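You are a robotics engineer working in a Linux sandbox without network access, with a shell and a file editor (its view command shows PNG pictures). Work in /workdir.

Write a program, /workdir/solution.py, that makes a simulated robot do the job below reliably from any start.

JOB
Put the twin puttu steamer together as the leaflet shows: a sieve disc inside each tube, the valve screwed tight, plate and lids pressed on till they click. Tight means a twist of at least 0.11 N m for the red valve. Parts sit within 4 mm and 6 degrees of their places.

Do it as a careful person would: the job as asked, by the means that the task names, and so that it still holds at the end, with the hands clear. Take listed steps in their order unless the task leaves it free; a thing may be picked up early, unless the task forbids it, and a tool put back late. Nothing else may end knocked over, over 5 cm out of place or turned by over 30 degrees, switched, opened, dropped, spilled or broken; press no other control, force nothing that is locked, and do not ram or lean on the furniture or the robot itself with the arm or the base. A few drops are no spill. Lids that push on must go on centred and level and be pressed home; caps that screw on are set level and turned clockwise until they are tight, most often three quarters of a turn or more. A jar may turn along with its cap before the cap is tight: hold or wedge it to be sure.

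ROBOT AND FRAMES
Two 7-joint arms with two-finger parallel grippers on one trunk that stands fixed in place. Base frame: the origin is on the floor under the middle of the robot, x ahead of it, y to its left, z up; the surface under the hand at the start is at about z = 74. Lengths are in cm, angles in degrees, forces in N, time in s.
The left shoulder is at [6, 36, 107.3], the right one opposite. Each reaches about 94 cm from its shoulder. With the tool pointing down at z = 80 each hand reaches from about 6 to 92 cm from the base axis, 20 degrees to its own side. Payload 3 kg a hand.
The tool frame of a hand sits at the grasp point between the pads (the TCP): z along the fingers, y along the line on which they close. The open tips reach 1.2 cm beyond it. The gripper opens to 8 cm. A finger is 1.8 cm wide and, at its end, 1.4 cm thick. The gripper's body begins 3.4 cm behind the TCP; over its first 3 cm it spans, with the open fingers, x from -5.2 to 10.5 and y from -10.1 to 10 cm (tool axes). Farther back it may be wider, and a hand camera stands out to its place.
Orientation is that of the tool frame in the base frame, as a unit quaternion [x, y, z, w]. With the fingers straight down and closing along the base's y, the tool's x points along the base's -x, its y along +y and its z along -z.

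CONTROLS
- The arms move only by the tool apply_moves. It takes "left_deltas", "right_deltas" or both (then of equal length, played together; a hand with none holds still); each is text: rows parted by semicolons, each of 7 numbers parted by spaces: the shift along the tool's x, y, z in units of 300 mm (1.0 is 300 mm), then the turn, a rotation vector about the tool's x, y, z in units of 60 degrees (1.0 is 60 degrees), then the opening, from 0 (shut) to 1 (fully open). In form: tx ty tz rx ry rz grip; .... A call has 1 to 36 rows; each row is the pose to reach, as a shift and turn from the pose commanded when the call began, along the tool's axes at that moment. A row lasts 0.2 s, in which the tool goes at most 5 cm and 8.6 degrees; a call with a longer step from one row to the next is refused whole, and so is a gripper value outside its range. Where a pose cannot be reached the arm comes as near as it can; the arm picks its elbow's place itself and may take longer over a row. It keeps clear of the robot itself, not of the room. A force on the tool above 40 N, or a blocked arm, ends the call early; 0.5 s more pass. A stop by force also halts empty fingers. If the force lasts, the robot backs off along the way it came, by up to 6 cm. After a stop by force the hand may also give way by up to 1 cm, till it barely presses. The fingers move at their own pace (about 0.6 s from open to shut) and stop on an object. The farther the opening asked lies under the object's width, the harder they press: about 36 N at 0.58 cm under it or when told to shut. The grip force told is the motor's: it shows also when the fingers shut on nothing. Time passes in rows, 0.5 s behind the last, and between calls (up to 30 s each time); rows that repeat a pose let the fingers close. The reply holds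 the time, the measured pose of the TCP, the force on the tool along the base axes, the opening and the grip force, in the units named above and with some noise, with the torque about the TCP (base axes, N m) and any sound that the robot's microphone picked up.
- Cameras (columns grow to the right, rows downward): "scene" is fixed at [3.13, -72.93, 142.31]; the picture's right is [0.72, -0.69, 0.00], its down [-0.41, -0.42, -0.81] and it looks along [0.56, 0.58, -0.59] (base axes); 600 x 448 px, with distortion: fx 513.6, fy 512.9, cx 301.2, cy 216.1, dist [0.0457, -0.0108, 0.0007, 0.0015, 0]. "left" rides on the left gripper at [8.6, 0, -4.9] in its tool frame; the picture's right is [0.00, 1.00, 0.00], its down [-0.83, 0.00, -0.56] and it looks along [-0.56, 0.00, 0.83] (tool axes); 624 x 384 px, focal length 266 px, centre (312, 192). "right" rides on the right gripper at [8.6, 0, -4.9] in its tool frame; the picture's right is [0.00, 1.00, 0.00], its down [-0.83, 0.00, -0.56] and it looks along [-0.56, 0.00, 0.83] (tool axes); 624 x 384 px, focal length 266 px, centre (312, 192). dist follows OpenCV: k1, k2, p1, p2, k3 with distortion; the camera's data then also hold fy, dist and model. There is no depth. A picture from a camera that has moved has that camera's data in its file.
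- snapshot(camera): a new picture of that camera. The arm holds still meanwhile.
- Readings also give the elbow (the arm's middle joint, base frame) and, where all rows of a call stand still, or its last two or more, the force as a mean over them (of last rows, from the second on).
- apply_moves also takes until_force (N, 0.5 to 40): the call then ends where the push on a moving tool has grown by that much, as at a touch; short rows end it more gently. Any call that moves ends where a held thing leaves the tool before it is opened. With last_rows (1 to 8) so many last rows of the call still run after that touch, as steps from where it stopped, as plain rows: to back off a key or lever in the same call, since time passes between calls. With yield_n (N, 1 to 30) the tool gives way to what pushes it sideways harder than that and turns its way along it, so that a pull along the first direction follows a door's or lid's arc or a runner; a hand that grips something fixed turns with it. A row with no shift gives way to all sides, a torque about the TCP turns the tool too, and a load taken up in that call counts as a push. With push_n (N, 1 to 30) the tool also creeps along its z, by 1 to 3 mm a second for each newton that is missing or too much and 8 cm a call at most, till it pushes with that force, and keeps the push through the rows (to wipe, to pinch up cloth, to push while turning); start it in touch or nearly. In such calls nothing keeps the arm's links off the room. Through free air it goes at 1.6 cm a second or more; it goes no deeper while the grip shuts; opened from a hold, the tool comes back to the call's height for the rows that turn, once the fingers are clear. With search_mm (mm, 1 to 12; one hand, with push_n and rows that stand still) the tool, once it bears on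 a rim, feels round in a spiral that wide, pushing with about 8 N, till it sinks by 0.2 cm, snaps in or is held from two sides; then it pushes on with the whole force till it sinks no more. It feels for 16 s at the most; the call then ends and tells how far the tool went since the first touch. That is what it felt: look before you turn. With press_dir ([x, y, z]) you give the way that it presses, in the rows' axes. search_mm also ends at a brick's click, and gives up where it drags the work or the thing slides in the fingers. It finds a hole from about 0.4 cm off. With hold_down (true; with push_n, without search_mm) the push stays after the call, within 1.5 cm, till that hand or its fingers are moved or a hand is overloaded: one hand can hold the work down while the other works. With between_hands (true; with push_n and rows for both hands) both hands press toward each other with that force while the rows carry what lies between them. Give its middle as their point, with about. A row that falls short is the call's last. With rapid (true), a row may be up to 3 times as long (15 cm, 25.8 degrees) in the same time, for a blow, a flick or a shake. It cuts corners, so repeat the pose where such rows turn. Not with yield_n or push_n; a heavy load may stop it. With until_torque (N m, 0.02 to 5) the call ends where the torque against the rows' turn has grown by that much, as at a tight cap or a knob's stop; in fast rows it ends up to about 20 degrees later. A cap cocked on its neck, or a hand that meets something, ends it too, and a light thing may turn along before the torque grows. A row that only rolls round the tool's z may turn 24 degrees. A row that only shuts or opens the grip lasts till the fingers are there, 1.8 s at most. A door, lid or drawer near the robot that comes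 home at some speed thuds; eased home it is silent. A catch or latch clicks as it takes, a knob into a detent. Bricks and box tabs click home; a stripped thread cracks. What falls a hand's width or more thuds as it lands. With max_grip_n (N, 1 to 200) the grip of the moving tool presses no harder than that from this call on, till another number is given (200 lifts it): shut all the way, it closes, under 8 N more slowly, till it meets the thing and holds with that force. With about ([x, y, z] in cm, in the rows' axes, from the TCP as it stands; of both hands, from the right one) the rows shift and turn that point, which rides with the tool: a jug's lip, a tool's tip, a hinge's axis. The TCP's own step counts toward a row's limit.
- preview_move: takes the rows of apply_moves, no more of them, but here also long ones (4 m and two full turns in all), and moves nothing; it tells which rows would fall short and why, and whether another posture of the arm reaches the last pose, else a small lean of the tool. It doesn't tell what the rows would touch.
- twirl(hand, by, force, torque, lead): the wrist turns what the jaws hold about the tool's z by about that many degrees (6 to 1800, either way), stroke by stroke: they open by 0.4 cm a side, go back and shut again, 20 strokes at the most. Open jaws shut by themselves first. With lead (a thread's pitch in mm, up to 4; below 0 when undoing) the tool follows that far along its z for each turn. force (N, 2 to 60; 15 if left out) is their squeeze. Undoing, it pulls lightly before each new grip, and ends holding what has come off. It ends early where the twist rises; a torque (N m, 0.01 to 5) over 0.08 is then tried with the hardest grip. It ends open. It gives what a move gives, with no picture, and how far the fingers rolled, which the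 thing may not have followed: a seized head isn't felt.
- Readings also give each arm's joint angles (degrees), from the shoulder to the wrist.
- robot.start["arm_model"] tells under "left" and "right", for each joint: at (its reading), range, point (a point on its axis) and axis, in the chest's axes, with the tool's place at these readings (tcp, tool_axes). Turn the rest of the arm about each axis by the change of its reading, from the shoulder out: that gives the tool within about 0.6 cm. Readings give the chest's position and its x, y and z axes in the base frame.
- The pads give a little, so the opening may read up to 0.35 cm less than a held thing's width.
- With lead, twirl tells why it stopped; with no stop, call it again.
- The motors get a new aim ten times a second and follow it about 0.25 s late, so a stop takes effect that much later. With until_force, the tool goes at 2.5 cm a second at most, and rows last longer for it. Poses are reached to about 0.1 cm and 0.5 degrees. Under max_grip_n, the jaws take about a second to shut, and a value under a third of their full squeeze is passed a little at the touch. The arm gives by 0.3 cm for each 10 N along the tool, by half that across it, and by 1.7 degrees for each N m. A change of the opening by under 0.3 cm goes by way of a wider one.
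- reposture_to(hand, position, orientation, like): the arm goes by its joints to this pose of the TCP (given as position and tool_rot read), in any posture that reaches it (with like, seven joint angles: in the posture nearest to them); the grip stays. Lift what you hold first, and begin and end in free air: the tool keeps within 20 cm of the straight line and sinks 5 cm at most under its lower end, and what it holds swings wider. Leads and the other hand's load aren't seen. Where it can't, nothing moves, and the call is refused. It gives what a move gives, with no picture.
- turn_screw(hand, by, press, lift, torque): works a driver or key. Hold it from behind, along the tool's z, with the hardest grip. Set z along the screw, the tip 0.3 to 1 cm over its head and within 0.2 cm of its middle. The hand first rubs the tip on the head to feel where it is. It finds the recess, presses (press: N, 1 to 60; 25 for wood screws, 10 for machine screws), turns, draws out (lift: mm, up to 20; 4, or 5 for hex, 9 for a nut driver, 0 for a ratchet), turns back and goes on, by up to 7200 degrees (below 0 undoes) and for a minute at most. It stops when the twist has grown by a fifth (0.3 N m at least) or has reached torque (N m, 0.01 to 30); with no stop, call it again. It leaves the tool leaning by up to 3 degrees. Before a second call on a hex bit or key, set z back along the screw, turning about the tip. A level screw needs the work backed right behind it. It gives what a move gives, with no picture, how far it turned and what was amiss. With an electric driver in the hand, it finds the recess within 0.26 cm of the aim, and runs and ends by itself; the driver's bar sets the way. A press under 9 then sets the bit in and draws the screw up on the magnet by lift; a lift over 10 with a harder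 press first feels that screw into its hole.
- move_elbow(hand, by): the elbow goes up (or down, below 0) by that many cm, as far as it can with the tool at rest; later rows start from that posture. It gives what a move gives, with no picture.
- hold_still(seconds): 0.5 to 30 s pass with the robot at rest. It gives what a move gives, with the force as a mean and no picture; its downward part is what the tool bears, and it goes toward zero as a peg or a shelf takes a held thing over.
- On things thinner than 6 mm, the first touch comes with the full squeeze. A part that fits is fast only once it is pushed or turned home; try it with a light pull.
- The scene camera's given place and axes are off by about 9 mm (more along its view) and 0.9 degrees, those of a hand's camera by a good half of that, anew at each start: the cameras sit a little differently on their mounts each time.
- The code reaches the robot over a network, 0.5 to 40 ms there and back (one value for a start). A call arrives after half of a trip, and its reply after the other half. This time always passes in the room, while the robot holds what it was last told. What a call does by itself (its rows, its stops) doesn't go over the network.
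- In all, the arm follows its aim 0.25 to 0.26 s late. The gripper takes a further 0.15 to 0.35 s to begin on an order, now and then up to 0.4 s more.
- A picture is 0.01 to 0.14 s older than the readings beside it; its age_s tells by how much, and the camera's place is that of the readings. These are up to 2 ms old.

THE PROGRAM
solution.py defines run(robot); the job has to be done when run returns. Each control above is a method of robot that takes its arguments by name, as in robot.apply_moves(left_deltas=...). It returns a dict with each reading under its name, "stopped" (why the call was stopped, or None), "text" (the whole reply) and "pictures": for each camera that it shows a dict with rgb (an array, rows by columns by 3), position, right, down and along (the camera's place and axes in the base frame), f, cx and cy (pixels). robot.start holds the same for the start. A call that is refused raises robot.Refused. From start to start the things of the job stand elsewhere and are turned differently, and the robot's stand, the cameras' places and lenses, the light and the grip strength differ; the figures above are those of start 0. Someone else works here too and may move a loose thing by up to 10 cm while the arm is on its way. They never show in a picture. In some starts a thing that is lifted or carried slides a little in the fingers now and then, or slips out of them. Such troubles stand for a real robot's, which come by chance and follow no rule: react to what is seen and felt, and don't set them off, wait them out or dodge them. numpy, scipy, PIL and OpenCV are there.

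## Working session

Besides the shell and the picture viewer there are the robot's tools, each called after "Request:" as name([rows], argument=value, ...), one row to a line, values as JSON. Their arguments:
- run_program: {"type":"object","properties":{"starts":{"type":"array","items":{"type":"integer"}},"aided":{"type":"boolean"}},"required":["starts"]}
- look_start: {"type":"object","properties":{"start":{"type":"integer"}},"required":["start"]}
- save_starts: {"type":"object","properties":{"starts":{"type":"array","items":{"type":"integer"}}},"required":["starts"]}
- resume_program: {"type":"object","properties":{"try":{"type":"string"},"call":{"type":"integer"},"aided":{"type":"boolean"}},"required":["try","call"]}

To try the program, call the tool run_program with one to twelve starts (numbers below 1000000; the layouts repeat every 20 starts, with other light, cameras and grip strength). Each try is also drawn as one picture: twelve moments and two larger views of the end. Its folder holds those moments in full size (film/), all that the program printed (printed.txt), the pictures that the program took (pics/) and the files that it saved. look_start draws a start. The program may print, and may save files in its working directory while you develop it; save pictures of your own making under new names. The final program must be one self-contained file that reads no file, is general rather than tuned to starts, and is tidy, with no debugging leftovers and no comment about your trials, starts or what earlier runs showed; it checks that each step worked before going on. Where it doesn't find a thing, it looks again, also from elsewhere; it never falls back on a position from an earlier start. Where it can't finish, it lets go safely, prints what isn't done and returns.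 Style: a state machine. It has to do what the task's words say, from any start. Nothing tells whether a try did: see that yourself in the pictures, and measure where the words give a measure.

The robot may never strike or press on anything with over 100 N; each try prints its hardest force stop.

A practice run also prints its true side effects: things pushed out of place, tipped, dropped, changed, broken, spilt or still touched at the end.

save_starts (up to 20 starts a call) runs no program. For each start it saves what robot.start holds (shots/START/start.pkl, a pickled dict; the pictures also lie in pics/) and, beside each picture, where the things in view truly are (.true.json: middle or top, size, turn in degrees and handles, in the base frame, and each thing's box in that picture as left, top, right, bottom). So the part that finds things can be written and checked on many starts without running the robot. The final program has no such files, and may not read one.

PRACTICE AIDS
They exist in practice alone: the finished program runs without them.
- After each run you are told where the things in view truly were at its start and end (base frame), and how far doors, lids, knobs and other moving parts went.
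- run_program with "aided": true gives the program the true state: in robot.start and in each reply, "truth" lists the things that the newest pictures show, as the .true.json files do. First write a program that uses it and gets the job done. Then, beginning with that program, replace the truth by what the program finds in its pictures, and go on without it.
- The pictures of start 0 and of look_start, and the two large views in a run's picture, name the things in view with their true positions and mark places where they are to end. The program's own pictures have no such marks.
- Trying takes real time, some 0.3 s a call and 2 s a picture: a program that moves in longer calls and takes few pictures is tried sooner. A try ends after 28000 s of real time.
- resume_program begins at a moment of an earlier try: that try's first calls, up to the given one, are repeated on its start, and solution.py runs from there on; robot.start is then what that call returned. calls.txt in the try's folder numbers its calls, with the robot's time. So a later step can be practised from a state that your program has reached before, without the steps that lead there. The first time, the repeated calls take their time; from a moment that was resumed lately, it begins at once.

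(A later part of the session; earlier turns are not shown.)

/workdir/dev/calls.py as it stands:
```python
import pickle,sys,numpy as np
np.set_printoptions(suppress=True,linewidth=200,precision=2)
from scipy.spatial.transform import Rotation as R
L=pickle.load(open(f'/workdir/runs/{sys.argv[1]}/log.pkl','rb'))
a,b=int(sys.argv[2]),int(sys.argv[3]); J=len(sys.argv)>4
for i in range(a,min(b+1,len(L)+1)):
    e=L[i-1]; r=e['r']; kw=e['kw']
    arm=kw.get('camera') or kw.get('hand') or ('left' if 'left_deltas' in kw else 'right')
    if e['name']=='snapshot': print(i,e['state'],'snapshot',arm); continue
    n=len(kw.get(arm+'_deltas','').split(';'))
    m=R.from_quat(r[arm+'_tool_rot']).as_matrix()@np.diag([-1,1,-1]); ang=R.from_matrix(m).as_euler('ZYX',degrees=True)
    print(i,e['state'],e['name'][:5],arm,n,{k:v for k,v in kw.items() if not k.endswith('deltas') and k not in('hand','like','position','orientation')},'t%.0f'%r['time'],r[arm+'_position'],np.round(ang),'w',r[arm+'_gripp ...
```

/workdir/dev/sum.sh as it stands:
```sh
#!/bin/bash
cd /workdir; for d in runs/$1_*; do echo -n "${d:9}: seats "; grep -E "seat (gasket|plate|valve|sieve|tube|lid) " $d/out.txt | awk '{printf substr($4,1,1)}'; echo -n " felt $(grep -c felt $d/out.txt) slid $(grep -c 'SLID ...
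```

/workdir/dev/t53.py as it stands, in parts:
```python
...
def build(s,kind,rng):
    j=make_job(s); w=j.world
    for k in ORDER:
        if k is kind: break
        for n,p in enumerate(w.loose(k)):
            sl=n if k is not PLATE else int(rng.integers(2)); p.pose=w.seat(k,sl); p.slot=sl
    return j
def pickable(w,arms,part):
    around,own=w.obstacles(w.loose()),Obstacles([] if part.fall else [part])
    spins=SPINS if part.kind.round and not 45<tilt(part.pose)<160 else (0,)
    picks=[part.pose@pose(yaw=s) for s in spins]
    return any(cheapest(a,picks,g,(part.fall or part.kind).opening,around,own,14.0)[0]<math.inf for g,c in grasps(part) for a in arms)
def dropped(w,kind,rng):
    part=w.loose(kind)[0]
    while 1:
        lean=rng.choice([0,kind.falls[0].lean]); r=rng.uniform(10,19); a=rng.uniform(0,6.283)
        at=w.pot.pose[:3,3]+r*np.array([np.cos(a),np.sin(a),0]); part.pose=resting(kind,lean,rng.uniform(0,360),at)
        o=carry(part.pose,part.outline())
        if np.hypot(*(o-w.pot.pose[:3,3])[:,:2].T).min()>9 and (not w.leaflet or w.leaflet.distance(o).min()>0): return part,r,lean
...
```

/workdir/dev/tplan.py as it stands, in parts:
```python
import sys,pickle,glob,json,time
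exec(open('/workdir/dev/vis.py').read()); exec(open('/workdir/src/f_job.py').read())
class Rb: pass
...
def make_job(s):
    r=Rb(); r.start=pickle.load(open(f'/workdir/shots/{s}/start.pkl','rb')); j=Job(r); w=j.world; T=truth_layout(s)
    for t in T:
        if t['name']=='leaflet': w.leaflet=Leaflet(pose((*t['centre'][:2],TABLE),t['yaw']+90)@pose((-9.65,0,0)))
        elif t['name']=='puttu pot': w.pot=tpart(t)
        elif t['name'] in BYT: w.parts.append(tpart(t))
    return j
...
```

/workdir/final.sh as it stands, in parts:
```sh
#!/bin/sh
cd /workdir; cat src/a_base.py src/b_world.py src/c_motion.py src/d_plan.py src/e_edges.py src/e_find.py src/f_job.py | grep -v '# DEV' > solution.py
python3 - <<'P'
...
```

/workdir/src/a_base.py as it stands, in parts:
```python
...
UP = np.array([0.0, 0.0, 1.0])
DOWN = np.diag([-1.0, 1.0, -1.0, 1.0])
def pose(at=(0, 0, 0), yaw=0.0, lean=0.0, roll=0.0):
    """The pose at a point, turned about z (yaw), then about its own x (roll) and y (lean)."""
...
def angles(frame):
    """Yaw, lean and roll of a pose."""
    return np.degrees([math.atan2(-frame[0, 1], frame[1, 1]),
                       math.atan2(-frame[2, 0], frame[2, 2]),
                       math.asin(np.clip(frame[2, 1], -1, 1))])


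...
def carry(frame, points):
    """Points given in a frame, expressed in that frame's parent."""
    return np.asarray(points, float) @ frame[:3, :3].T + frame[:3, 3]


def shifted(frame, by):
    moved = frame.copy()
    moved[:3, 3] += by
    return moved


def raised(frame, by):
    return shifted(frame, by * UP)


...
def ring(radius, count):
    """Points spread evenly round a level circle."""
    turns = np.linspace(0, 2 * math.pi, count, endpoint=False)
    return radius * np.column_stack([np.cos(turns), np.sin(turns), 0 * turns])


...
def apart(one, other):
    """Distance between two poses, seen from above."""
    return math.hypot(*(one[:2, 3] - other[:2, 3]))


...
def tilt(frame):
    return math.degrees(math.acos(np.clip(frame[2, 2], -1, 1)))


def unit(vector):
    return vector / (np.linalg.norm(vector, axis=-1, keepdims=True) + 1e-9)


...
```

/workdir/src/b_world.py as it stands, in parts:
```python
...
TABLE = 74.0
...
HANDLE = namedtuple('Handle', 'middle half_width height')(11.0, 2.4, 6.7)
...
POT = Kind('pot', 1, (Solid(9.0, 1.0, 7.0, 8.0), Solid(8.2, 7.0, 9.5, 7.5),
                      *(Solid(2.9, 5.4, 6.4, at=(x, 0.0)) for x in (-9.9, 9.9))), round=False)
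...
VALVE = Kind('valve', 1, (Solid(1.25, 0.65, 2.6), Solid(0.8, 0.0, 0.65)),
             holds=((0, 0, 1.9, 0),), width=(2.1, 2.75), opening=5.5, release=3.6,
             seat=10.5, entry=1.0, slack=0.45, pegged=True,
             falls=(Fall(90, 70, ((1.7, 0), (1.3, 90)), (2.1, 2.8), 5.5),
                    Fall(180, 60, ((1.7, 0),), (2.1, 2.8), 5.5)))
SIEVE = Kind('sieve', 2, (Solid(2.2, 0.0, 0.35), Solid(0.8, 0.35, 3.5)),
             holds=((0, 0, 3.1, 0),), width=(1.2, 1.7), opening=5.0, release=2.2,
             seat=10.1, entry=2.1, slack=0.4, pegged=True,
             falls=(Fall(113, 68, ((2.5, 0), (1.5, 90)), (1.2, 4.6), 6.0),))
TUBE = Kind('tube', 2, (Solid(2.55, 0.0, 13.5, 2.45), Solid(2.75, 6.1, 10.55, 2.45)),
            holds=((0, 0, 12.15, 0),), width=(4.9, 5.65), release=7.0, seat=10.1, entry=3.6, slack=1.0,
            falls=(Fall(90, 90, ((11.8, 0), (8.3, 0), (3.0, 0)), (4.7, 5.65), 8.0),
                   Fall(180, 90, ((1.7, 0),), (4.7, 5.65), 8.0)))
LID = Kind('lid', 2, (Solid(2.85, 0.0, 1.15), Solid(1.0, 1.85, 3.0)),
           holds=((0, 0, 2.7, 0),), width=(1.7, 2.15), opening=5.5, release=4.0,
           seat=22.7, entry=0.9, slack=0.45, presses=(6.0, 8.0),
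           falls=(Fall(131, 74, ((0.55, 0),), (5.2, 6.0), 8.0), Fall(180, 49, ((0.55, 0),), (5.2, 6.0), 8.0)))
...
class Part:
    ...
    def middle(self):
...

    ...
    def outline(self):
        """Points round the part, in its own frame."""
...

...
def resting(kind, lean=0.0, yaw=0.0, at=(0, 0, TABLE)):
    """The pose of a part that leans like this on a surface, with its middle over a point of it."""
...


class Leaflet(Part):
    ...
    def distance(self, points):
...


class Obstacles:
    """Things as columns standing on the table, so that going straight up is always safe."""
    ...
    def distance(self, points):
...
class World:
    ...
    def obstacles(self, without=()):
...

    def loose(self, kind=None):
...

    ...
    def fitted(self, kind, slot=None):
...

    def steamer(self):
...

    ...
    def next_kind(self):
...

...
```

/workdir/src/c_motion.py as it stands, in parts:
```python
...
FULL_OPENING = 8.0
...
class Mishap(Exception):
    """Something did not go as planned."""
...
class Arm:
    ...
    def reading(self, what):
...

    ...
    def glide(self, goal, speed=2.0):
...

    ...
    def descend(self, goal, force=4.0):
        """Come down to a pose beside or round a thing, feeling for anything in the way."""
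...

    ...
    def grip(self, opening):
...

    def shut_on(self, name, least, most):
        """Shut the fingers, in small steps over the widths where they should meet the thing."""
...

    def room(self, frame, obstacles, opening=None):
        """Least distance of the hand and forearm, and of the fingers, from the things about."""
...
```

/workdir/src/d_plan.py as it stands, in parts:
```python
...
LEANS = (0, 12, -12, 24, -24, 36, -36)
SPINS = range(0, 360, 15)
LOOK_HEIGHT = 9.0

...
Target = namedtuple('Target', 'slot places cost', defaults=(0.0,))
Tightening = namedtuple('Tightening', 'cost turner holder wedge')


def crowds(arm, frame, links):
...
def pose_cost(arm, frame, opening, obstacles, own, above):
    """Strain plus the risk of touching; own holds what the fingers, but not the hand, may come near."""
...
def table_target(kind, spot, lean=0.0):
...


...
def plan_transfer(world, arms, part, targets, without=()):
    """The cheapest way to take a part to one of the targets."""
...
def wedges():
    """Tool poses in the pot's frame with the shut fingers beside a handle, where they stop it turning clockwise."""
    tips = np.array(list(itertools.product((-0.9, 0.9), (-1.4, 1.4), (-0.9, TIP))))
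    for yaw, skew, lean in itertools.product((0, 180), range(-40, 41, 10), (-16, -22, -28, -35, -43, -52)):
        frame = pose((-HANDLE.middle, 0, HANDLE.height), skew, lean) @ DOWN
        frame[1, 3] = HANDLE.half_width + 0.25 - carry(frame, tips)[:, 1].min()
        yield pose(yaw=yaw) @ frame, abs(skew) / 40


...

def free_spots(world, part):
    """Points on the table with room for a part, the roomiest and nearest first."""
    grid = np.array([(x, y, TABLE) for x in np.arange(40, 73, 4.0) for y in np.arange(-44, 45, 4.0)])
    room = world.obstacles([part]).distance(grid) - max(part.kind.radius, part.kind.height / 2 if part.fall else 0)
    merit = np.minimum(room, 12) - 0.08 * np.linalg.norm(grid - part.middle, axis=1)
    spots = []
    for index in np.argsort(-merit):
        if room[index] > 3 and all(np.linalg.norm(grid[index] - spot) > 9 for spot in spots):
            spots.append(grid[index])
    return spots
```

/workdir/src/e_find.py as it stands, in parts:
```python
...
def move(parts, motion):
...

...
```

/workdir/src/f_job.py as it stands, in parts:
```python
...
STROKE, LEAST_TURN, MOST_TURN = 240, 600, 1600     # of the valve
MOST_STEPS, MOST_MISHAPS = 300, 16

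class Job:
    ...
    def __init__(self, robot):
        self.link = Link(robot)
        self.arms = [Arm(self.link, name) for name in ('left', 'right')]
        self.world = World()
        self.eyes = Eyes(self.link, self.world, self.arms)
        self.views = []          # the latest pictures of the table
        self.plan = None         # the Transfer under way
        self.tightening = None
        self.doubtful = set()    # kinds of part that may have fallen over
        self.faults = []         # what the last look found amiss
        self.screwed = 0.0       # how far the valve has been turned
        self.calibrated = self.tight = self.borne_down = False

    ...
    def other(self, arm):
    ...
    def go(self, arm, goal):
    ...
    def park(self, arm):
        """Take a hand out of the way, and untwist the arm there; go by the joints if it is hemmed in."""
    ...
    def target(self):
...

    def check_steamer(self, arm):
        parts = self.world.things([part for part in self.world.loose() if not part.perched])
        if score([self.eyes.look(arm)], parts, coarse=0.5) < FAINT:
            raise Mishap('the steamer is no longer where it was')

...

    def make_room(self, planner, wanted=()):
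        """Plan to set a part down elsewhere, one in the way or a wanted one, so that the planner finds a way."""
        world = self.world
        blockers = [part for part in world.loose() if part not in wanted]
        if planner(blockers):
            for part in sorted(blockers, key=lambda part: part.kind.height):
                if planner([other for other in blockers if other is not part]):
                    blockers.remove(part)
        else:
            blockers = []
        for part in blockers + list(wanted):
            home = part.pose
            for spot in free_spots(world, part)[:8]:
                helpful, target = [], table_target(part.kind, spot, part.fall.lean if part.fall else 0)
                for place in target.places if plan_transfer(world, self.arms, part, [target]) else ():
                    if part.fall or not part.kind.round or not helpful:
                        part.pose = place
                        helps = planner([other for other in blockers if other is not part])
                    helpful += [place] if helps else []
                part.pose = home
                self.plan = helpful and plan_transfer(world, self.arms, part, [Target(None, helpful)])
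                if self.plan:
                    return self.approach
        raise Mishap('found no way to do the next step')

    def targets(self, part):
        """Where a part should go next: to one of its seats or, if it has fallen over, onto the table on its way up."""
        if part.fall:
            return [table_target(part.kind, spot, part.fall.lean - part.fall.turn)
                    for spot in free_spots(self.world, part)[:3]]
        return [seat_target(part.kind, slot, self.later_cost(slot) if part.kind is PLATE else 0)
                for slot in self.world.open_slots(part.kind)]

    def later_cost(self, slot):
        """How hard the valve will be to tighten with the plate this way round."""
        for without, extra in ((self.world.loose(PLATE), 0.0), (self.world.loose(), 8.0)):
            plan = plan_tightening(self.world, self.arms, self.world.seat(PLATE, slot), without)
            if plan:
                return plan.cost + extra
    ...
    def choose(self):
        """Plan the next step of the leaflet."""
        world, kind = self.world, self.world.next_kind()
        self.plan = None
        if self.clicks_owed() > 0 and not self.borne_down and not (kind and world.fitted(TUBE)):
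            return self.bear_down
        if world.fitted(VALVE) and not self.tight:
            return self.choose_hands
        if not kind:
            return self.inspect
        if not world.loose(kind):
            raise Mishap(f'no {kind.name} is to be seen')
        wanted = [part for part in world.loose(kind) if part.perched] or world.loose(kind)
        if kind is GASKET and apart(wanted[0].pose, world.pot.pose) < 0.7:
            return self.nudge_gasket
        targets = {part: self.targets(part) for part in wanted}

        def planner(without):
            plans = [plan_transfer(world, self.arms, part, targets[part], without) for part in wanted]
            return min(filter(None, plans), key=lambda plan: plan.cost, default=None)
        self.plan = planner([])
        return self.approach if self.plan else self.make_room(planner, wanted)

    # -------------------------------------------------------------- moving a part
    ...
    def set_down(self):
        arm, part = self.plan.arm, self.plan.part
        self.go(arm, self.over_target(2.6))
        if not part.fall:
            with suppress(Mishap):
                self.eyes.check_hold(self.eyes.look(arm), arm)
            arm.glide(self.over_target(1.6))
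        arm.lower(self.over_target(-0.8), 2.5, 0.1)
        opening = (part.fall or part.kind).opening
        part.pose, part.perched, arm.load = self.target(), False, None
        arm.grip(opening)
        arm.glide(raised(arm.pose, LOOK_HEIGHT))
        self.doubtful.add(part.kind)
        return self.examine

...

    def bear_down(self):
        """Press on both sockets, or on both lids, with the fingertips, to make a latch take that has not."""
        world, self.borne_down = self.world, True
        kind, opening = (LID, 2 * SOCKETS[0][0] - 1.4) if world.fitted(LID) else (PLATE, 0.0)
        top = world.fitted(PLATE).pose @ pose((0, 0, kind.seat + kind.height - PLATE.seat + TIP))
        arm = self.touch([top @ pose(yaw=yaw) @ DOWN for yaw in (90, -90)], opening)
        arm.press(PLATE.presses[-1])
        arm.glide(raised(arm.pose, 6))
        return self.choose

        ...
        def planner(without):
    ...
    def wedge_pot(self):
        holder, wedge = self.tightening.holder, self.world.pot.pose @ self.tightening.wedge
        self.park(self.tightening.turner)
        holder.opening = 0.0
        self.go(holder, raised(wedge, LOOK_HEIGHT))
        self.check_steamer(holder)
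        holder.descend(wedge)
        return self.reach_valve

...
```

```bash
cd /workdir && python3 - <<'E'
import re
def sub(f,a,b):
    s=open(f).read(); assert s.count(a)==1,(f,a,s.count(a)); open(f,'w').write(s.replace(a,b))
P='src/d_plan.py'; J='src/f_job.py'
sub(P,"""SPINS = range(0, 360, 15)
""","""HANDLE_LEANS = (-16, -22, -28, -35, -43, -52)
SPINS = range(0, 360, 15)
""")
sub(P,"range(-40, 41, 10), (-16, -22, -28, -35, -43, -52))","range(-40, 41, 10), HANDLE_LEANS)")
sub(P,"""Tightening = namedtuple('Tightening', 'cost turner holder wedge')
""","""Tightening = namedtuple('Tightening', 'cost turner holder wedge')
Drag = namedtuple('Drag', 'cost arm grasp by')
""")
sub(P,"""def free_spots(world, part):""",'''def plan_drag(world, arms, by):
    """The easiest way to draw the steamer this far over the table by a handle, if nothing is in its way."""
    pot, around, own = world.pot, world.obstacles(world.steamer()), Obstacles(world.steamer())
    outside = carry(pot.pose, np.vstack([pot.outline(), ring(POT.solids[0].radius, 48) + UP]))
    if any(around.distance(outside + share * by).min() < 1.0 for share in (0.4, 0.7, 1.0)):
        return None
    best = None
    for arm, yaw, lean in itertools.product(arms, (0, 180), HANDLE_LEANS):
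        for flip in (0, 180):
            grasp = pose(yaw=yaw) @ pose((-HANDLE.middle, 0, HANDLE.height - 0.3), 0, lean) @ pose(yaw=flip) @ DOWN
            frame = pot.pose @ grasp
            cost = (flip / 90 + pose_cost(arm, frame, FULL_OPENING, around, own, 12.0)
                    + pose_cost(arm, shifted(frame, by), FULL_OPENING, around, around, 12.0)
                    + max(0, 2.5 - arm.room(frame, own, FULL_OPENING)[0]))
            if cost < (best.cost if best else math.inf):
                best = Drag(cost, arm, grasp, by)
    return best


def free_spots(world, part):''')
sub(J,"""MOST_STEPS,""" + " MOST_MISHAPS = 300, 16","""DRAGS = [*ring(4.0, 12), *ring(8.0, 12)]
MOST_STEPS, MOST_MISHAPS = 300, 16""")
sub(J,"""        self.tightening = None
""","""        self.tightening = self.drag = None
        self.dragged = 0 * UP    # how far the pot has been drawn from its place
""")
sub(J,'''    def make_room(self, planner, wanted=()):
        """Plan to set a part down elsewhere, one in the way or a wanted one, so that the planner finds a way."""''',
'''    def plan_aside(self, planner, wanted=()):
        """A plan to set a part down elsewhere, one in the way or a wanted one, so that the planner finds a way."""''')
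sub(J,'''                self.plan = helpful and plan_transfer(world, self.arms, part, [Target(None, helpful)])
                if self.plan:
                    return self.approach
        raise Mishap('found no way to do the next step')
''','''                plan = helpful and plan_transfer(world, self.arms, part, [Target(None, helpful)])
                if plan:
                    return plan
        return None

    def plan_room(self, planner, wanted):
        """A plan to draw the pot away from a wanted part that lies too near it, so that the planner finds a way."""
        world = self.world
        away = unit(min((world.pot.middle - part.middle for part in wanted), key=np.linalg.norm))
        for by in sorted(DRAGS, key=lambda by: np.linalg.norm(by) / 8 - unit(by) @ away):
            drag = plan_drag(world, self.arms, by)
            move(world.steamer(), pose(by))
            helps = drag and (planner([]) or self.plan_aside(planner, wanted))
            move(world.steamer(), pose(-by))
            if helps:
                return drag
        raise Mishap('found no way to do the next step')
''')
sub(J,'''        if not kind:
            return self.inspect
''','''        if not kind:
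            self.drag = np.linalg.norm(self.dragged) > 1 and plan_drag(world, self.arms, -self.dragged)
            return self.drag_pot if self.drag else self.inspect
''')
sub(J,'''        self.plan = planner([])
        return self.approach if self.plan else self.make_room(planner, wanted)
''','''        self.plan = planner([]) or self.plan_aside(planner, wanted)
        if self.plan:
            return self.approach
        self.drag = self.plan_room(planner, wanted)
        self.doubtful.add(kind)
        return self.drag_pot
''')
sub(J,'''    def bear_down(self):''','''    def drag_pot(self):
        arm, by = self.drag.arm, self.drag.by
        print('== drag', arm.name, np.round(by, 1), 'cost %.1f' % self.drag.cost, np.round(angles(self.world.pot.pose @ self.drag.grasp @ DOWN)))  # DEV
        self.reach_handle(arm, self.drag.grasp, FULL_OPENING)
        arm.shut_on('handle', 2 * HANDLE.half_width - 0.7, 2 * HANDLE.half_width + 0.4)
        print('   handle', arm.width, arm.reading('contact_force'))  # DEV
        arm.glide(shifted(arm.pose, by), 0.4)
        print('   dragged', arm.width, arm.reading('contact_force'))  # DEV
        move(self.world.steamer(), pose(by))
        self.dragged = self.dragged + by
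        arm.grip(FULL_OPENING)
        arm.glide(raised(arm.pose, LOOK_HEIGHT))
        self.park(arm)
        return self.survey

    def bear_down(self):''')
sub(J,'''    def check_steamer(self, arm):''','''    def reach_handle(self, arm, frame, opening):
        """Bring the fingers down to a tool pose in the pot's frame."""
        self.park(self.other(arm))
        arm.opening = opening
        self.go(arm, raised(self.world.pot.pose @ frame, LOOK_HEIGHT))
        self.check_steamer(arm)
        arm.descend(self.world.pot.pose @ frame)

    def check_steamer(self, arm):''')
sub(J,'''        holder, wedge = self.tightening.holder, self.world.pot.pose @ self.tightening.wedge
        self.park(self.tightening.turner)
        holder.opening = 0.0
        self.go(holder, raised(wedge, LOOK_HEIGHT))
        self.check_steamer(holder)
        holder.descend(wedge)
''','''        self.reach_handle(self.tightening.holder, self.tightening.wedge, 0.0)
''')
sub(J,'''        with suppress(Mishap):
            return self.wedge_pot if self.tightening else self.make_room(planner)
''','''        if self.tightening:
            return self.wedge_pot
        self.plan = self.plan_aside(planner)
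        if self.plan:
            return self.approach
''')
E
cat > dev/t54.py <<'E'
import sys
argv2=sys.argv; sys.argv=argv2[:1]; __name__='x'
exec(open('/workdir/dev/t53.py').read())
def sim(j,kind):
    w=j.world; o=''; j.tight=True
    for k in range(12):
        j.link.clicks=sum(bool(p.kind.presses) for p in w.steamer())
        if w.next_kind() is not kind: return o
        try: st=j.choose().__name__
        except Mishap: return o+'FAIL'
        if st=='drag_pot':
            o+='D%.0f(%.0f)'%(np.linalg.norm(j.drag.by),j.drag.cost); move(w.steamer(),pose(j.drag.by)); j.dragged=j.dragged+j.drag.by; continue
        p=j.plan; p.part.pose=p.pick; o+='A' if p.slot is None else 's'
        p.part.pose=j.target(); p.part.slot=p.slot
        if p.slot is None and 10<tilt(p.part.pose)<62: p.part.pose=resting(p.part.kind,0,0,(*p.part.middle[:2],TABLE))
    return o+'LOOP'
rng=np.random.default_rng(int(argv2[2]))
for kind in (VALVE,SIEVE,TUBE,LID):
    n=0
    while n<int(argv2[1]):
        s=int(rng.integers(20)); j=build(s,kind,rng); w=j.world
        if len(w.loose(kind))<kind.count or w.next_kind() is not kind: continue
        part,r,lean=dropped(w,kind,rng)
        if any(apart(p.pose,part.pose)<p.kind.radius+part.kind.radius for p in w.loose() if p is not part) or pickable(w,j.arms,part): continue
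        n+=1; t0=time.time(); d=round(float(w.leaflet.distance(part.middle[None])[0])) if w.leaflet else None
        print(kind.name,'layout',s,'r %.0f lean %d leaflet'%(r,lean),d,sim(j,kind),'%.0fs'%(time.time()-t0),flush=True)
E
(timeout 400 python3 dev/t54.py 5 1 > /tmp/a1.txt 2>&1 &  timeout 400 python3 dev/t54.py 5 2 > /tmp/a2.txt 2>&1; wait); cat /tmp/a1.txt /tmp/a2.txt
```

```text
valve layout 9 r 11 lean 90 leaflet 6 FAIL 5s
valve layout 15 r 14 lean 0 leaflet 4 D4(4)s 4s
valve layout 1 r 12 lean 0 leaflet 4 D8(3)s 13s
valve layout 5 r 13 lean 0 leaflet 25 D4(3)s 5s
valve layout 16 r 19 lean 90 leaflet 6 D4(5)AAs 4s
sieve layout 13 r 14 lean 0 leaflet 4 sD4(3)s 3s
sieve layout 17 r 12 lean 113 leaflet 36 sD4(3)AAs 15s
sieve layout 3 r 15 lean 113 leaflet 4 sD8(3)AAs 9s
sieve layout 9 r 18 lean 113 leaflet 3 sD4(6)AAs 9s
sieve layout 5 r 14 lean 0 leaflet 27 sD4(3)s 6s
tube layout 0 r 13 lean 90 leaflet 28 sFAIL 3s
tube layout 15 r 13 lean 90 leaflet 17 sFAIL 2s
tube layout 5 r 13 lean 90 leaflet 28 sD8(3)AAs 4s
tube layout 9 r 13 lean 90 leaflet 7 sD4(3)As 6s
tube layout 4 r 13 lean 90 leaflet 9 sD4(3)AAs 18s
lid layout 12 r 16 lean 131 leaflet 12 sD8(3)As 1s
lid layout 3 r 13 lean 0 leaflet 4 sFAIL 24s
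lid layout 8 r 17 lean 131 leaflet 16 sD8(3)As 3s
lid layout 19 r 14 lean 131 leaflet 44 sD4(1)AAs 7s
lid layout 12 r 14 lean 0 leaflet 4 sD4(3)s 3s
valve layout 16 r 17 lean 0 leaflet 3 D4(3)s 2s
valve layout 5 r 12 lean 90 leaflet 17 D4(3)AAs 8s
valve layout 4 r 11 lean 0 leaflet 26 D4(7)s 5s
valve layout 3 r 13 lean 90 leaflet 5 D8(3)AAs 7s
valve layout 11 r 11 lean 90 leaflet None D4(4)AAs 7s
sieve layout 12 r 12 lean 113 leaflet 4 sFAIL 1s
sieve layout 19 r 12 lean 0 leaflet 27 sD4(1)s 5s
sieve layout 12 r 12 lean 113 leaflet 24 sD4(3)As 3s
sieve layout 18 r 11 lean 113 leaflet 40 sD4(2)AAs 14s
sieve layout 8 r 14 lean 113 leaflet 13 sD4(3)AAs 8s
tube layout 3 r 14 lean 90 leaflet 5 sFAIL 8s
tube layout 19 r 13 lean 90 leaflet 20 sD8(1)AAs 18s
tube layout 12 r 12 lean 90 leaflet 7 sD8(3)AAs 21s
tube layout 18 r 13 lean 90 leaflet 40 sD4(3)As 3s
tube layout 11 r 17 lean 90 leaflet None sD4(4)As 3s
lid layout 5 r 13 lean 0 leaflet 31 sD4(3)s 6s
lid layout 19 r 17 lean 131 leaflet 44 sD4(2)As 2s
lid layout 12 r 12 lean 0 leaflet 4 sFAIL 17s
lid layout 3 r 12 lean 0 leaflet 16 sD4(3)s 5s
lid layout 6 r 15 lean 131 leaflet 2 sD8(3)AAs 7s
```

```bash
cd /workdir && python3 - <<'E'
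def sub(f,a,b):
    s=open(f).read(); assert s.count(a)==1,(f,a,s.count(a)); open(f,'w').write(s.replace(a,b))
P='src/d_plan.py'
s=open(P).read(); a=s.index('def plan_drag'); b=s.index('def free_spots')
open(P,'w').write(s[:a]+'''def plan_drag(world, arms, by):
    """The easiest way to draw the steamer this far over the table by a handle, if nothing is in its way."""
    pot, around, own = world.pot, world.obstacles(world.steamer()), Obstacles(world.steamer())
    outside = carry(pot.pose, np.vstack([pot.outline(), ring(POT.solids[0].radius, 48) + UP]))
    for thing in [Obstacles([part]) for part in world.loose()] + [Obstacles([], world.leaflet)]:
        room = [thing.distance(outside + share * by).min() for share in np.linspace(0, 1, 6)]
        if min(room) < min(room[0], 1.0):
            return None
    best = None
    for arm, yaw, flip, lean in itertools.product(arms, (0, 180), (0, 180), HANDLE_LEANS):
        grasp = pose(yaw=yaw) @ pose((-HANDLE.middle, 0, HANDLE.height - 0.3), 0, lean) @ pose(yaw=flip) @ DOWN
        frame = pot.pose @ grasp
        cost = (pose_cost(arm, frame, FULL_OPENING, around, own, 12.0)
                + pose_cost(arm, shifted(frame, by), FULL_OPENING, around, around, 12.0)
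                + max(0, 2.5 - arm.room(frame, own)[0]) + flip / 90)
        if cost < (best.cost if best else math.inf):
            best = Drag(cost, arm, grasp, by)
    return best


'''+s[b:])
E
cat > dev/x_drag.py <<'E'
_Job = Job
class Job(_Job):
    """dev: leave a part right beside the pot first"""
    stage = 0
    def choose(self):
        w = self.world
        n = int(abs(w.pot.pose[0, 3]) > 58) if self.stage == 0 else 0
        if not hasattr(self, 'victim'):
            x = w.pot.pose[0, 3]
            self.victim = SIEVE if x > 58 else LID if x > 50 else VALVE
        if w.next_kind() is not self.victim or (w.fitted(VALVE) and not self.tight) or self.stage > 2: return _Job.choose(self)
        self.stage += 1
        if self.stage == 1:
            r = 9 + self.victim.radius + 1.15
            for d in sorted(ring(1, 24), key=lambda d: -d[0]):
                self.spot = w.pot.pose[:3, 3] + r * d
                if Obstacles([w.pot]).distance(self.spot[None])[0] < self.victim.radius + 1.05: continue
                self.drag = plan_drag(w, self.arms, -7 * d)
                if self.drag: print('STAGE spot', np.round(self.spot, 1), self.victim.name); return self.drag_pot
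            print('STAGE none'); self.stage = 9; return self.choose
        if self.stage == 2:
            plans = [plan_transfer(w, self.arms, p, [table_target(p.kind, self.spot)]) for p in w.loose(self.victim)]
            self.plan = min(filter(None, plans), key=lambda p: p.cost, default=None)
            print('STAGE move', bool(self.plan))
            return self.approach if self.plan else self.choose
        self.drag = plan_drag(w, self.arms, -self.dragged) or plan_drag(w, self.arms, -0.93 * self.dragged)
        print('STAGE back', bool(self.drag))
        return self.drag_pot if self.drag else self.choose
E
dev/exp.sh dev/x_drag.py; python3 - <<'E'
import sys; sys.argv=sys.argv[:1]
exec(open('/workdir/dev/tplan.py').read())
print([(s,round(make_job(s).world.pot.pose[0,3])) for s in range(20)])
E
```

```text
[(0, 58), (1, 66), (2, 43), (3, 70), (4, 64), (5, 62), (6, 69), (7, 54), (8, 61), (9, 61), (10, 60), (11, 56), (12, 70), (13, 65), (14, 53), (15, 60), (16, 64), (17, 45), (18, 44), (19, 54)]
```

Request:
run_program(starts=[255,247,257,243], aided=true)

```text
start 255: the program ran to its end; ended at 775 s after 359 calls; force stops 0; side effects: none; picture: runs/045_start255/film.png
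truly, at the start (base frame, cm): puttu pot middle [60.0, 0.0, 78.7], turned -90.0 degrees; orange gasket middle [72.4, -31.3, 74.8], turned -81.0 degrees; sieve disc middle [78.0, 33.4, 75.8], turned 37.0 degrees; puttu tube middle [39.5, 4.5, 80.7], turned 164.0 degrees; sieve disc middle [55.1, 39.4, 75.8], turned 140.0 degrees; puttu tube middle [38.7, -11.8, 80.7], turned -123.0 degrees; socket plate middle [49.4, 22.4, 75.8], turned -88.0 degrees; red valve middle [68.5, 19.7, 75.3], turned -87.0 degrees; tube lid middle [55.5, -22.8, 75.5], turned 10.0 degrees; tube lid middle [53.8, -40.7, 75.5], turned -51.0 degrees
truly, at the end (base frame, cm): puttu pot middle [59.8, -0.3, 78.7], turned -93.0 degrees; orange gasket middle [59.8, -0.3, 83.0], turned -54.0 degrees; puttu tube middle [60.0, 3.6, 90.9], turned 177.0 degrees; puttu tube middle [59.8, -4.1, 90.9], turned -140.0 degrees; socket plate middle [59.8, -0.3, 84.4], turned -92.0 degrees; red valve middle [54.0, -0.1, 85.5], turned -30.0 degrees; tube lid middle [59.8, -4.1, 98.3], turned 83.0 degrees; tube lid middle [60.0, 3.6, 98.3], turned -5.0 degrees

start 247: the program ran to its end; ended at 768 s after 374 calls; force stops 0; side effects: none; picture: runs/045_start247/film.png
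truly, at the start (base frame, cm): puttu pot middle [53.6, 2.6, 78.7], turned -17.0 degrees; orange gasket middle [73.6, -21.4, 74.8], turned -87.0 degrees; sieve disc middle [72.4, 1.9, 75.8], turned -138.0 degrees; puttu tube middle [71.7, -35.1, 80.7], turned -72.0 degrees; sieve disc middle [71.1, 30.0, 75.8], turned -27.0 degrees; puttu tube middle [57.8, -31.3, 80.7], turned 107.0 degrees; socket plate middle [85.8, 37.1, 75.8], turned -16.0 degrees; red valve middle [47.5, 18.5, 75.3], turned -105.0 degrees; tube lid middle [47.1, -37.7, 75.5], turned 113.0 degrees; tube lid middle [50.8, -16.6, 75.5], turned 11.0 degrees
truly, at the end (base frame, cm): puttu pot middle [53.7, 2.6, 78.7], turned -19.0 degrees; orange gasket middle [53.7, 2.6, 83.0], turned -47.0 degrees; puttu tube middle [50.1, 3.8, 90.9], turned -32.0 degrees; puttu tube middle [57.3, 1.4, 90.9], turned 88.0 degrees; socket plate middle [53.7, 2.6, 84.4], turned 161.0 degrees; red valve middle [55.5, 8.1, 85.5], turned -79.0 degrees; tube lid middle [50.1, 3.8, 98.3], turned 154.0 degrees; tube lid middle [57.3, 1.4, 98.3], turned -97.0 degrees

start 257: the program ran to its end; ended at 788 s after 368 calls; force stops 0; side effects: none; picture: runs/045_start257/film.png
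truly, at the start (base frame, cm): puttu pot middle [45.3, -5.8, 78.7], turned 79.0 degrees; orange gasket middle [75.0, -23.5, 74.8], turned -86.0 degrees; sieve disc middle [63.1, -9.6, 75.8], turned -72.0 degrees; puttu tube middle [50.2, -27.7, 80.7], turned -146.0 degrees; sieve disc middle [70.6, 16.7, 75.8], turned 81.0 degrees; puttu tube middle [72.8, 0.7, 80.7], turned -62.0 degrees; socket plate middle [39.2, 19.8, 75.8], turned 84.0 degrees; red valve middle [71.7, 30.8, 75.3], turned -73.0 degrees; tube lid middle [54.0, -43.8, 75.5], turned -104.0 degrees; tube lid middle [68.7, -39.2, 75.5], turned 178.0 degrees
truly, at the end (base frame, cm): puttu pot middle [44.9, -6.0, 78.7], turned 76.0 degrees; orange gasket middle [45.0, -6.0, 83.0], turned -54.0 degrees; puttu tube middle [43.9, -9.7, 90.9], turned -130.0 degrees; puttu tube middle [45.8, -2.3, 90.9], turned -122.0 degrees; socket plate middle [44.9, -6.0, 84.4], turned -104.0 degrees; red valve middle [39.3, -4.6, 85.5], turned -12.0 degrees; tube lid middle [43.9, -9.7, 98.3], turned -58.0 degrees; tube lid middle [45.8, -2.3, 98.3], turned -136.0 degrees

start 243: the program ran to its end; ended at 976 s after 447 calls; force stops 0; side effects: none; picture: runs/045_start243/film.png
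truly, at the start (base frame, cm): puttu pot middle [69.5, 12.5, 78.7], turned 79.0 degrees; orange gasket middle [79.1, -14.1, 74.8], turned -89.0 degrees; sieve disc middle [51.2, 20.7, 75.8], turned 106.0 degrees; puttu tube middle [64.4, -17.4, 80.7], turned -47.0 degrees; sieve disc middle [83.5, 43.8, 75.8], turned -113.0 degrees; puttu tube middle [76.5, -28.0, 80.7], turned -107.0 degrees; socket plate middle [53.3, 38.6, 75.8], turned -170.0 degrees; red valve middle [68.4, 33.0, 75.3], turned -109.0 degrees; tube lid middle [51.2, -23.9, 75.5], turned -74.0 degrees; tube lid middle [52.0, -33.8, 75.5], turned 138.0 degrees
truly, at the end (base frame, cm): puttu pot middle [69.5, 12.9, 78.7], turned 74.0 degrees; orange gasket middle [69.5, 12.9, 83.0], turned -13.0 degrees; puttu tube middle [68.5, 9.2, 90.8], turned -18.0 degrees; puttu tube middle [70.5, 16.6, 90.8], turned -62.0 degrees; socket plate middle [69.5, 12.9, 84.4], turned 74.0 degrees; red valve middle [75.1, 11.3, 85.4], turned -96.0 degrees; tube lid middle [68.5, 9.2, 98.3], turned -75.0 degrees; tube lid middle [70.5, 16.6, 98.3], turned -180.0 degrees
```

```bash
cd /workdir && cp sol_042.py solution.py; dev/sum.sh 045; for d in runs/045_*; do echo $d; grep -E "STAGE|== |handle|dragged" $d/out.txt | cut -c1-130; done
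```

```text
start243: seats gpvssttll felt 2 slid 8 press 1 46 release: the gasket does not sit in its place|334 heard pop|334 bring: the right hand did not reach its goal|447 OK|447 END wall 1208 cpu 102 rss 357|
start247: seats gpvssttllllllll felt 1 slid 5 press 1 326 seat: the lid does not go in|374 OK|374 END wall 1015 cpu 54 rss 243|
start255: seats gpvssttll felt 0 slid 4 press 1 359 OK|359 END wall 1020 cpu 74 rss 241|
start257: seats gpvssttll felt 2 slid 6 press 1 368 OK|368 END wall 1003 cpu 55 rss 239|
runs/045_start243
[29 57s] == gasket right 0 cost 4.2 [15. -0. -0.] [94.  0.  0.]
[91 212s] == plate left 0 cost 5.0 [10.  0. -0.] [-101.   -0.   -0.]
[109 246s] == valve left 0 cost 0.9 [-45.   0.   0.] [-27.  -0.  -0.]
[175 391s] STAGE spot [82.  12.8 74. ] sieve
[175 391s] == drag left [-7. -0. -0.] cost 2.8 [-106.  -28.   -0.]
[180 404s]    handle 4.81 [-0.1, -0.1, 0.8]
[181 409s]    dragged 4.78 [2.1, 1.3, -0.2]
[196 434s] STAGE move True
[196 434s] == sieve left None cost 7.2 [-135.   24.    0.] [-150.   24.    0.]
[219 494s] STAGE back True
[219 494s] == drag left [ 7. -0. -0.] cost 2.9 [-106.  -28.    0.]
[225 506s]    handle 4.76 [0.5, 0.0, 0.1]
[226 510s]    dragged 4.8 [-1.2, -1.0, -0.6]
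[242 541s] == sieve left 0 cost 0.1 [-15.   0.   0.] [-16.  -0.  -0.]
[262 583s] == drag left [-8.  0.  0.] cost 2.9 [-106.  -28.    0.]
[267 606s]    handle 4.8 [0.2, 0.1, 0.2]
[268 611s]    dragged 4.76 [1.7, -0.1, -2.8]
[288 650s] == sieve left 1 cost 5.4 [-30. -12.   0.] [ -1. -12.  -0.]
[305 680s] == tube right 1 cost 0.1 [15. -0. -0.] [44.  0. -0.]
[324 719s] == tube right 0 cost 2.7 [ 0. -0. -0.] [74.  0. -0.]
[359 797s] == tube right 0 cost 3.2 [ -0. -12.   0.] [ 43. -12.  -0.]
[379 838s] == lid right 1 cost 0.3 [45. -0. -0.] [44.  0. -0.]
[396 868s] == lid right 0 cost 2.1 [ -0. -12.   0.] [ 44. -12.  -0.]
[416 903s] == drag left [ 8. -0. -0.] cost 3.1 [-105.  -28.    0.]
[424 922s]    handle 4.78 [-1.9, -0.1, 2.6]
[425 927s]    dragged 4.78 [-1.9, 0.4, -2.8]
runs/045_start247
[31 61s] == gasket right 0 cost 0.2 [-0. -0.  0.] [43.  0. -0.]
[48 99s] == plate left 0 cost 7.5 [-16.  -0.   0.] [163.  -0.   0.]
[68 142s] == valve left 0 cost 1.2 [-60.   0.   0.] [-32.  -0.  -0.]
[134 293s] == sieve left 1 cost 0.1 [ 0. -0.  0.] [-34.  -0.  -0.]
[151 326s] == sieve left 0 cost 2.6 [-135.    0.   -0.] [-34.  -0.  -0.]
[168 357s] == tube right 0 cost 0.1 [ 0. -0. -0.] [41.  0. -0.]
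[187 397s] == tube right 1 cost 0.6 [ 0. -0. -0.] [-19.   0.  -0.]
[205 432s] STAGE spot [66.1  6.  74. ] lid
[205 432s] == drag left [-6.8 -1.8 -0. ] cost 2.5 [-19. -22.  -0.]
[211 448s]    handle 4.8 [0.4, 0.0, -1.2]
[212 453s]    dragged 4.8 [3.0, 1.9, 0.8]
[227 477s] STAGE move True
[227 477s] == lid left None cost 5.1 [-105.   24.   -0.] [30. 24.  0.]
[251 535s] STAGE back True
[251 535s] == drag left [ 6.8  1.8 -0. ] cost 2.5 [-18. -22.  -0.]
[257 551s]    handle 4.79 [1.5, 0.0, 0.2]
[258 556s]    dragged 4.79 [-1.9, -0.2, -0.5]
[273 580s] == lid right 0 cost 0.1 [-0. -0. -0.] [41.  0. -0.]
[291 618s] == lid left 1 cost 7.2 [-150.  -24.    0.] [-124.  -24.    0.]
[350 721s] == lid left 1 cost 0.0 [-0.  0. -0.] [-34.   0.  -0.]
runs/045_start255
[31 62s] == gasket right 0 cost 0.1 [0. 0. 0.] [30.  0. -0.]
[48 98s] == plate left 1 cost 7.2 [-88.   0.  -0.] [-90.  -0.  -0.]
[67 138s] == valve left 0 cost 0.7 [-90.  -0.   0.] [-30.   0.  -0.]
[128 273s] STAGE spot [72.4 -0.3 74. ] sieve
[128 273s] == drag left [-7. -0. -0.] cost 3.7 [-92. -28.  -0.]
[133 286s]    handle 4.8 [1.5, -1.0, -0.1]
[134 290s]    dragged 4.8 [0.6, 0.9, 4.3]
[150 318s] STAGE move True
[150 318s] == sieve left None cost 3.7 [ 0. -0.  0.] [30. -0.  0.]
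[175 382s] STAGE back True
[175 382s] == drag left [ 7. -0. -0.] cost 3.7 [-91. -28.  -0.]
[180 393s]    handle 4.78 [1.0, -1.3, -0.3]
[181 398s]    dragged 4.78 [-1.0, 1.2, -0.7]
[196 422s] == sieve left 1 cost 0.0 [-0. -0.  0.] [-31.  -0.  -0.]
[214 462s] == drag left [-8.  0.  0.] cost 3.7 [-92. -28.  -0.]
[219 495s]    handle 4.77 [0.0, -0.3, 0.0]
[220 500s]    dragged 4.77 [1.6, 0.5, 0.3]
[241 542s] == sieve right 0 cost 3.1 [30. -0.  0.] [44.  0. -0.]
[258 572s] == tube left 1 cost 0.1 [-45.   0.  -0.] [-31.  -0.  -0.]
[277 610s] == tube left 0 cost 0.4 [-60.  -0.   0.] [-76.  -0.  -0.]
[295 642s] == lid right 1 cost 0.1 [-0. -0. -0.] [44.  0. -0.]
[313 676s] == lid right 0 cost 0.5 [-30.  -0.  -0.] [44.  0. -0.]
[330 706s] == drag left [ 8. -0. -0.] cost 4.0 [-92. -28.  -0.]
[336 722s]    handle 4.78 [0.2, -1.2, -1.0]
[337 727s]    dragged 4.78 [-2.6, 1.2, 0.0]
runs/045_start257
[31 62s] == gasket right 0 cost 0.1 [0. 0. 0.] [34.  0. -0.]
[49 100s] == plate left 1 cost 8.7 [64. 12.  0.] [-121.   12.    0.]
[69 140s] STAGE spot [56.8 -5.9 74. ] valve
[69 140s] == drag right [-7. -0. -0.] cost 2.6 [79. 35.  0.]
[76 165s]    handle 4.79 [0.0, -0.5, -0.5]
[77 169s]    dragged 4.79 [1.6, 0.5, -0.1]
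[92 195s] STAGE move True
[92 195s] == valve left None cost 1.3 [-0. -0.  0.] [180.  -0.   0.]
[115 250s] STAGE back True
[115 250s] == drag right [ 7. -0. -0.] cost 2.5 [80. 35.  0.]
[120 260s]    handle 4.78 [0.7, 1.0, 0.2]
[121 265s]    dragged 4.81 [-2.7, 1.3, 2.6]
[136 291s] == drag right [-4.  0.  0.] cost 2.6 [79. 35.  0.]
[142 316s]    handle 4.83 [-0.6, 0.3, 0.5]
[143 319s]    dragged 4.79 [1.0, 0.7, 0.9]
[163 360s] == valve right 0 cost 3.4 [150.  -0.   0.] [49.  0. -0.]
[227 504s] == sieve right 0 cost 0.1 [30. -0.  0.] [32.  0. -0.]
[244 534s] == sieve left 1 cost 0.2 [-15.  -0.   0.] [-58.  -0.  -0.]
[264 573s] == tube right 0 cost 0.1 [15.  0.  0.] [32.  0. -0.]
[283 611s] == tube left 1 cost 1.6 [-30.  -0.   0.] [-89.  -0.  -0.]
[302 650s] == lid right 1 cost 0.1 [0. 0. 0.] [46.  0. -0.]
[322 691s] == lid right 0 cost 0.1 [-15.  -0.   0.] [32.  0. -0.]
[339 721s] == drag left [ 4. -0. -0.] cost 4.3 [-104.  -16.    0.]
[345 736s]    handle 4.8 [0.2, 0.2, 0.3]
[346 739s]    dragged 4.8 [-3.4, 2.3, 1.4]
```

```bash
cd /workdir && sed -n '/^\[324 /,/^\[379 /p' runs/045_start243/out.txt | cut -c1-160 | head -60; python3 dev/calls.py 045_start243 330 341 j | cut -c1-330
```

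```text
[324 719s]    locate ['tube'] 1 score 0.79 [-0.02  0.08  0.02] turn 0.2 
[324 719s]    home tube True [-0.02  0.08  0.02] tilt 0.2
[324 719s]    locate ['tube'] 1 score 0.79 [0.   0.12 0.  ] turn 0.0 
[324 719s] == tube right 0 cost 2.7 [ 0. -0. -0.] [74.  0. -0.]
[326 724s]    locate ['tube'] 1 score 0.63 [-0.03 -0.02 -0.  ] turn 0.0 
[328 726s]    locate ['tube'] 1 score 0.69 [-0.03 -0.   -0.  ] turn 0.0 
[332 731s]    locate ['tube'] 1 score 0.63 [ 0.02 -0.01 -0.  ] turn 0.0 
[334 741s] heard pop
[334 741s] bring: the right hand did not reach its goal
[335 750s] heard snap
[337 752s]       true held puttu tube [ 0.32  0.01 -0.12] 4
[337 752s]    hold tube was 0.60
[337 752s]       SLID score 0.68 [ 0.55 -0.06 -0.12] [ 0.4  2.7 -0. ]
[354 782s]    locate ['pot', 'valve'] 7 score 0.70 [-0.02 -0.11  0.  ] turn 0.0 
[354 782s]    locate ['plate'] 1 score 0.72 [ 0.    0.03 -0.  ] turn 0.4 
[354 782s]     lid 0.93 [ 52.1 -33.8  75.5] tilt 0  False
[354 782s]     lid 0.93 [ 51.3 -23.9  75.5] tilt 0  False
[354 782s]     tube 0.72 [ 71.9 -39.9  80.8] tilt 0  False
[359 797s]     tube 0.70 [ 71.8 -39.9  80.7] tilt 0  False
[359 797s] == tube right 0 cost 3.2 [ -0. -12.   0.] [ 43. -12.  -0.]
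[361 801s]    locate ['tube'] 1 score 0.67 [ 0.02 -0.02 -0.  ] turn 0.0 
[363 803s]    locate ['tube'] 1 score 0.68 [-0.04  0.04 -0.  ] turn 0.0 
[368 810s]    locate ['tube'] 1 score 0.69 [ 0.05 -0.03 -0.  ] turn 0.0 
[371 822s]       true held puttu tube [ 0.01 -0.   -0.02] 0
[371 822s]    hold tube was 0.72
[371 822s]       SLID score 0.77 [-0.01  0.02  0.04] [-0.1 -0.   0. ]
[371 822s]    locate ['pot', 'valve'] 7 score 0.56 [ 0.05  0.02 -0.  ] turn 0.8 
[371 822s]    locate ['plate'] 1 score 0.72 [ 0.01  0.01 -0.  ] turn 0.2 
[373 824s]       true held puttu tube [ 0.06  0.03 -0.02] 0
[373 824s]    hold tube was 0.71
[373 824s]       SLID score 0.76 [0.   0.03 0.03] [-0.1  0.   0. ]
[373 824s]    locate ['pot', 'valve'] 7 score 0.50 [-0.01 -0.02  0.  ] turn 0.0 
[373 824s]    locate ['plate'] 1 score 0.65 [ 0.    0.01 -0.01] turn 0.0 
[376 835s]    seat tube off [0.   0.   0.01] [0.3, -0.2, -0.7]
[379 838s]    locate ['tube'] 1 score 0.71 [ 0.04 -0.02  0.  ] turn 0.2 
330 grasp apply right 9 {'until_force': 4.0} t729 [76.52, -28.01, 86.27] [-0.  0. -0.] w 8.0 F [-0.4, 0.2, -0.1] T [0.0, -0.01, 0.02]   ([1.8, 42.6, 5.8, 87.1, -5.6, 50.9, 9.7], [33.38, -34.4, 125.07])
331 grasp apply right 6 {} t731 [76.56, -28.02, 86.26] [-0.  0. -0.] w 5.15 F [1.6, -0.5, 0.1] T [-0.04, -0.02, -0.02]   ([1.9, 42.6, 5.8, 87.0, -5.7, 51.0, 9.7], [33.38, -34.4, 125.07])
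332 grasp snapshot right
333 bring apply right 36 {} t739 [63.56, 13.63, 112.7] [69. -0. -1.] w 5.17 F [-0.3, 0.2, -1.3] T [-0.01, 0.01, -0.03]   ([36.3, 54.0, 15.5, 27.9, -13.2, 98.6, -25.8], [28.99, -16.2, 119.38])
334 bring apply right 9 {} t741 [63.39, 13.93, 106.79] [69. -1. -1.] w 5.17 F [2.6, 5.1, 27.3] T [-0.12, 0.14, -0.03] pop  ([31.1, 44.5, 18.2, 54.7, -13.3, 81.3, -23.1], [28.52, -19.74, 124.17])
335 recover apply right 36 {} t750 [70.33, -31.12, 86.28] [12.  1. -1.] w 5.17 F [-0.8, -1.4, 2.1] T [-0.16, -0.15, 0.01] snap  ([3.0, 32.3, 1.6, 104.9, -2.6, 43.6, -6.0], [29.83, -34.37, 129.74])
336 recover apply right 9 {} t752 [72.01, -40.25, 87.18] [ 0.  1. -1.] w 5.17 F [-0.9, 0.1, -1.5] T [0.0, 0.01, 0.0]   ([-1.9, 33.9, -1.8, 100.3, 0.2, 46.9, -3.7], [30.4, -37.31, 128.92])
337 recover snapshot right
338 recover apply right 4 {} t753 [72.05, -40.18, 87.65] [ 0. -3. -0.] w 5.17 F [0.3, -0.7, -1.7] T [0.02, -0.05, 0.03]   ([-2.2, 32.0, -1.5, 103.9, 0.8, 41.4, -4.2], [29.72, -37.14, 129.74])
339 recover apply right 25 {'until_force': 2.5} t758 [71.89, -39.87, 86.15] [-0. -2. -0.] w 5.17 F [-0.7, 0.0, -0.3] T [0.02, 0.0, 0.02]  stopped in row 18 (right hand): the force on the tool changed by as much as was asked; the commanded pose now lies on the row's line, as far along as the tool got ([-2.2, 33.4, -1.3, 104.0, 1.
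340 recover apply right 3 {} t759 [71.89, -39.87, 86.15] [-0. -2. -0.] w 8.02 F [-1.0, 1.1, 0.6] T [0.01, 0.01, 0.02]   ([-2.2, 33.4, -1.3, 104.0, 1.2, 40.3, -3.8], [30.33, -37.4, 129.09])
341 recover apply right 8 {} t761 [71.86, -39.94, 95.17] [-0. -2. -0.] w 8.02 F [0.1, -0.2, 0.6] T [-0.02, -0.02, 0.0]   ([-2.1, 25.2, -1.5, 102.5, 0.9, 50.0, -3.7], [26.88, -37.2, 132.48])
```

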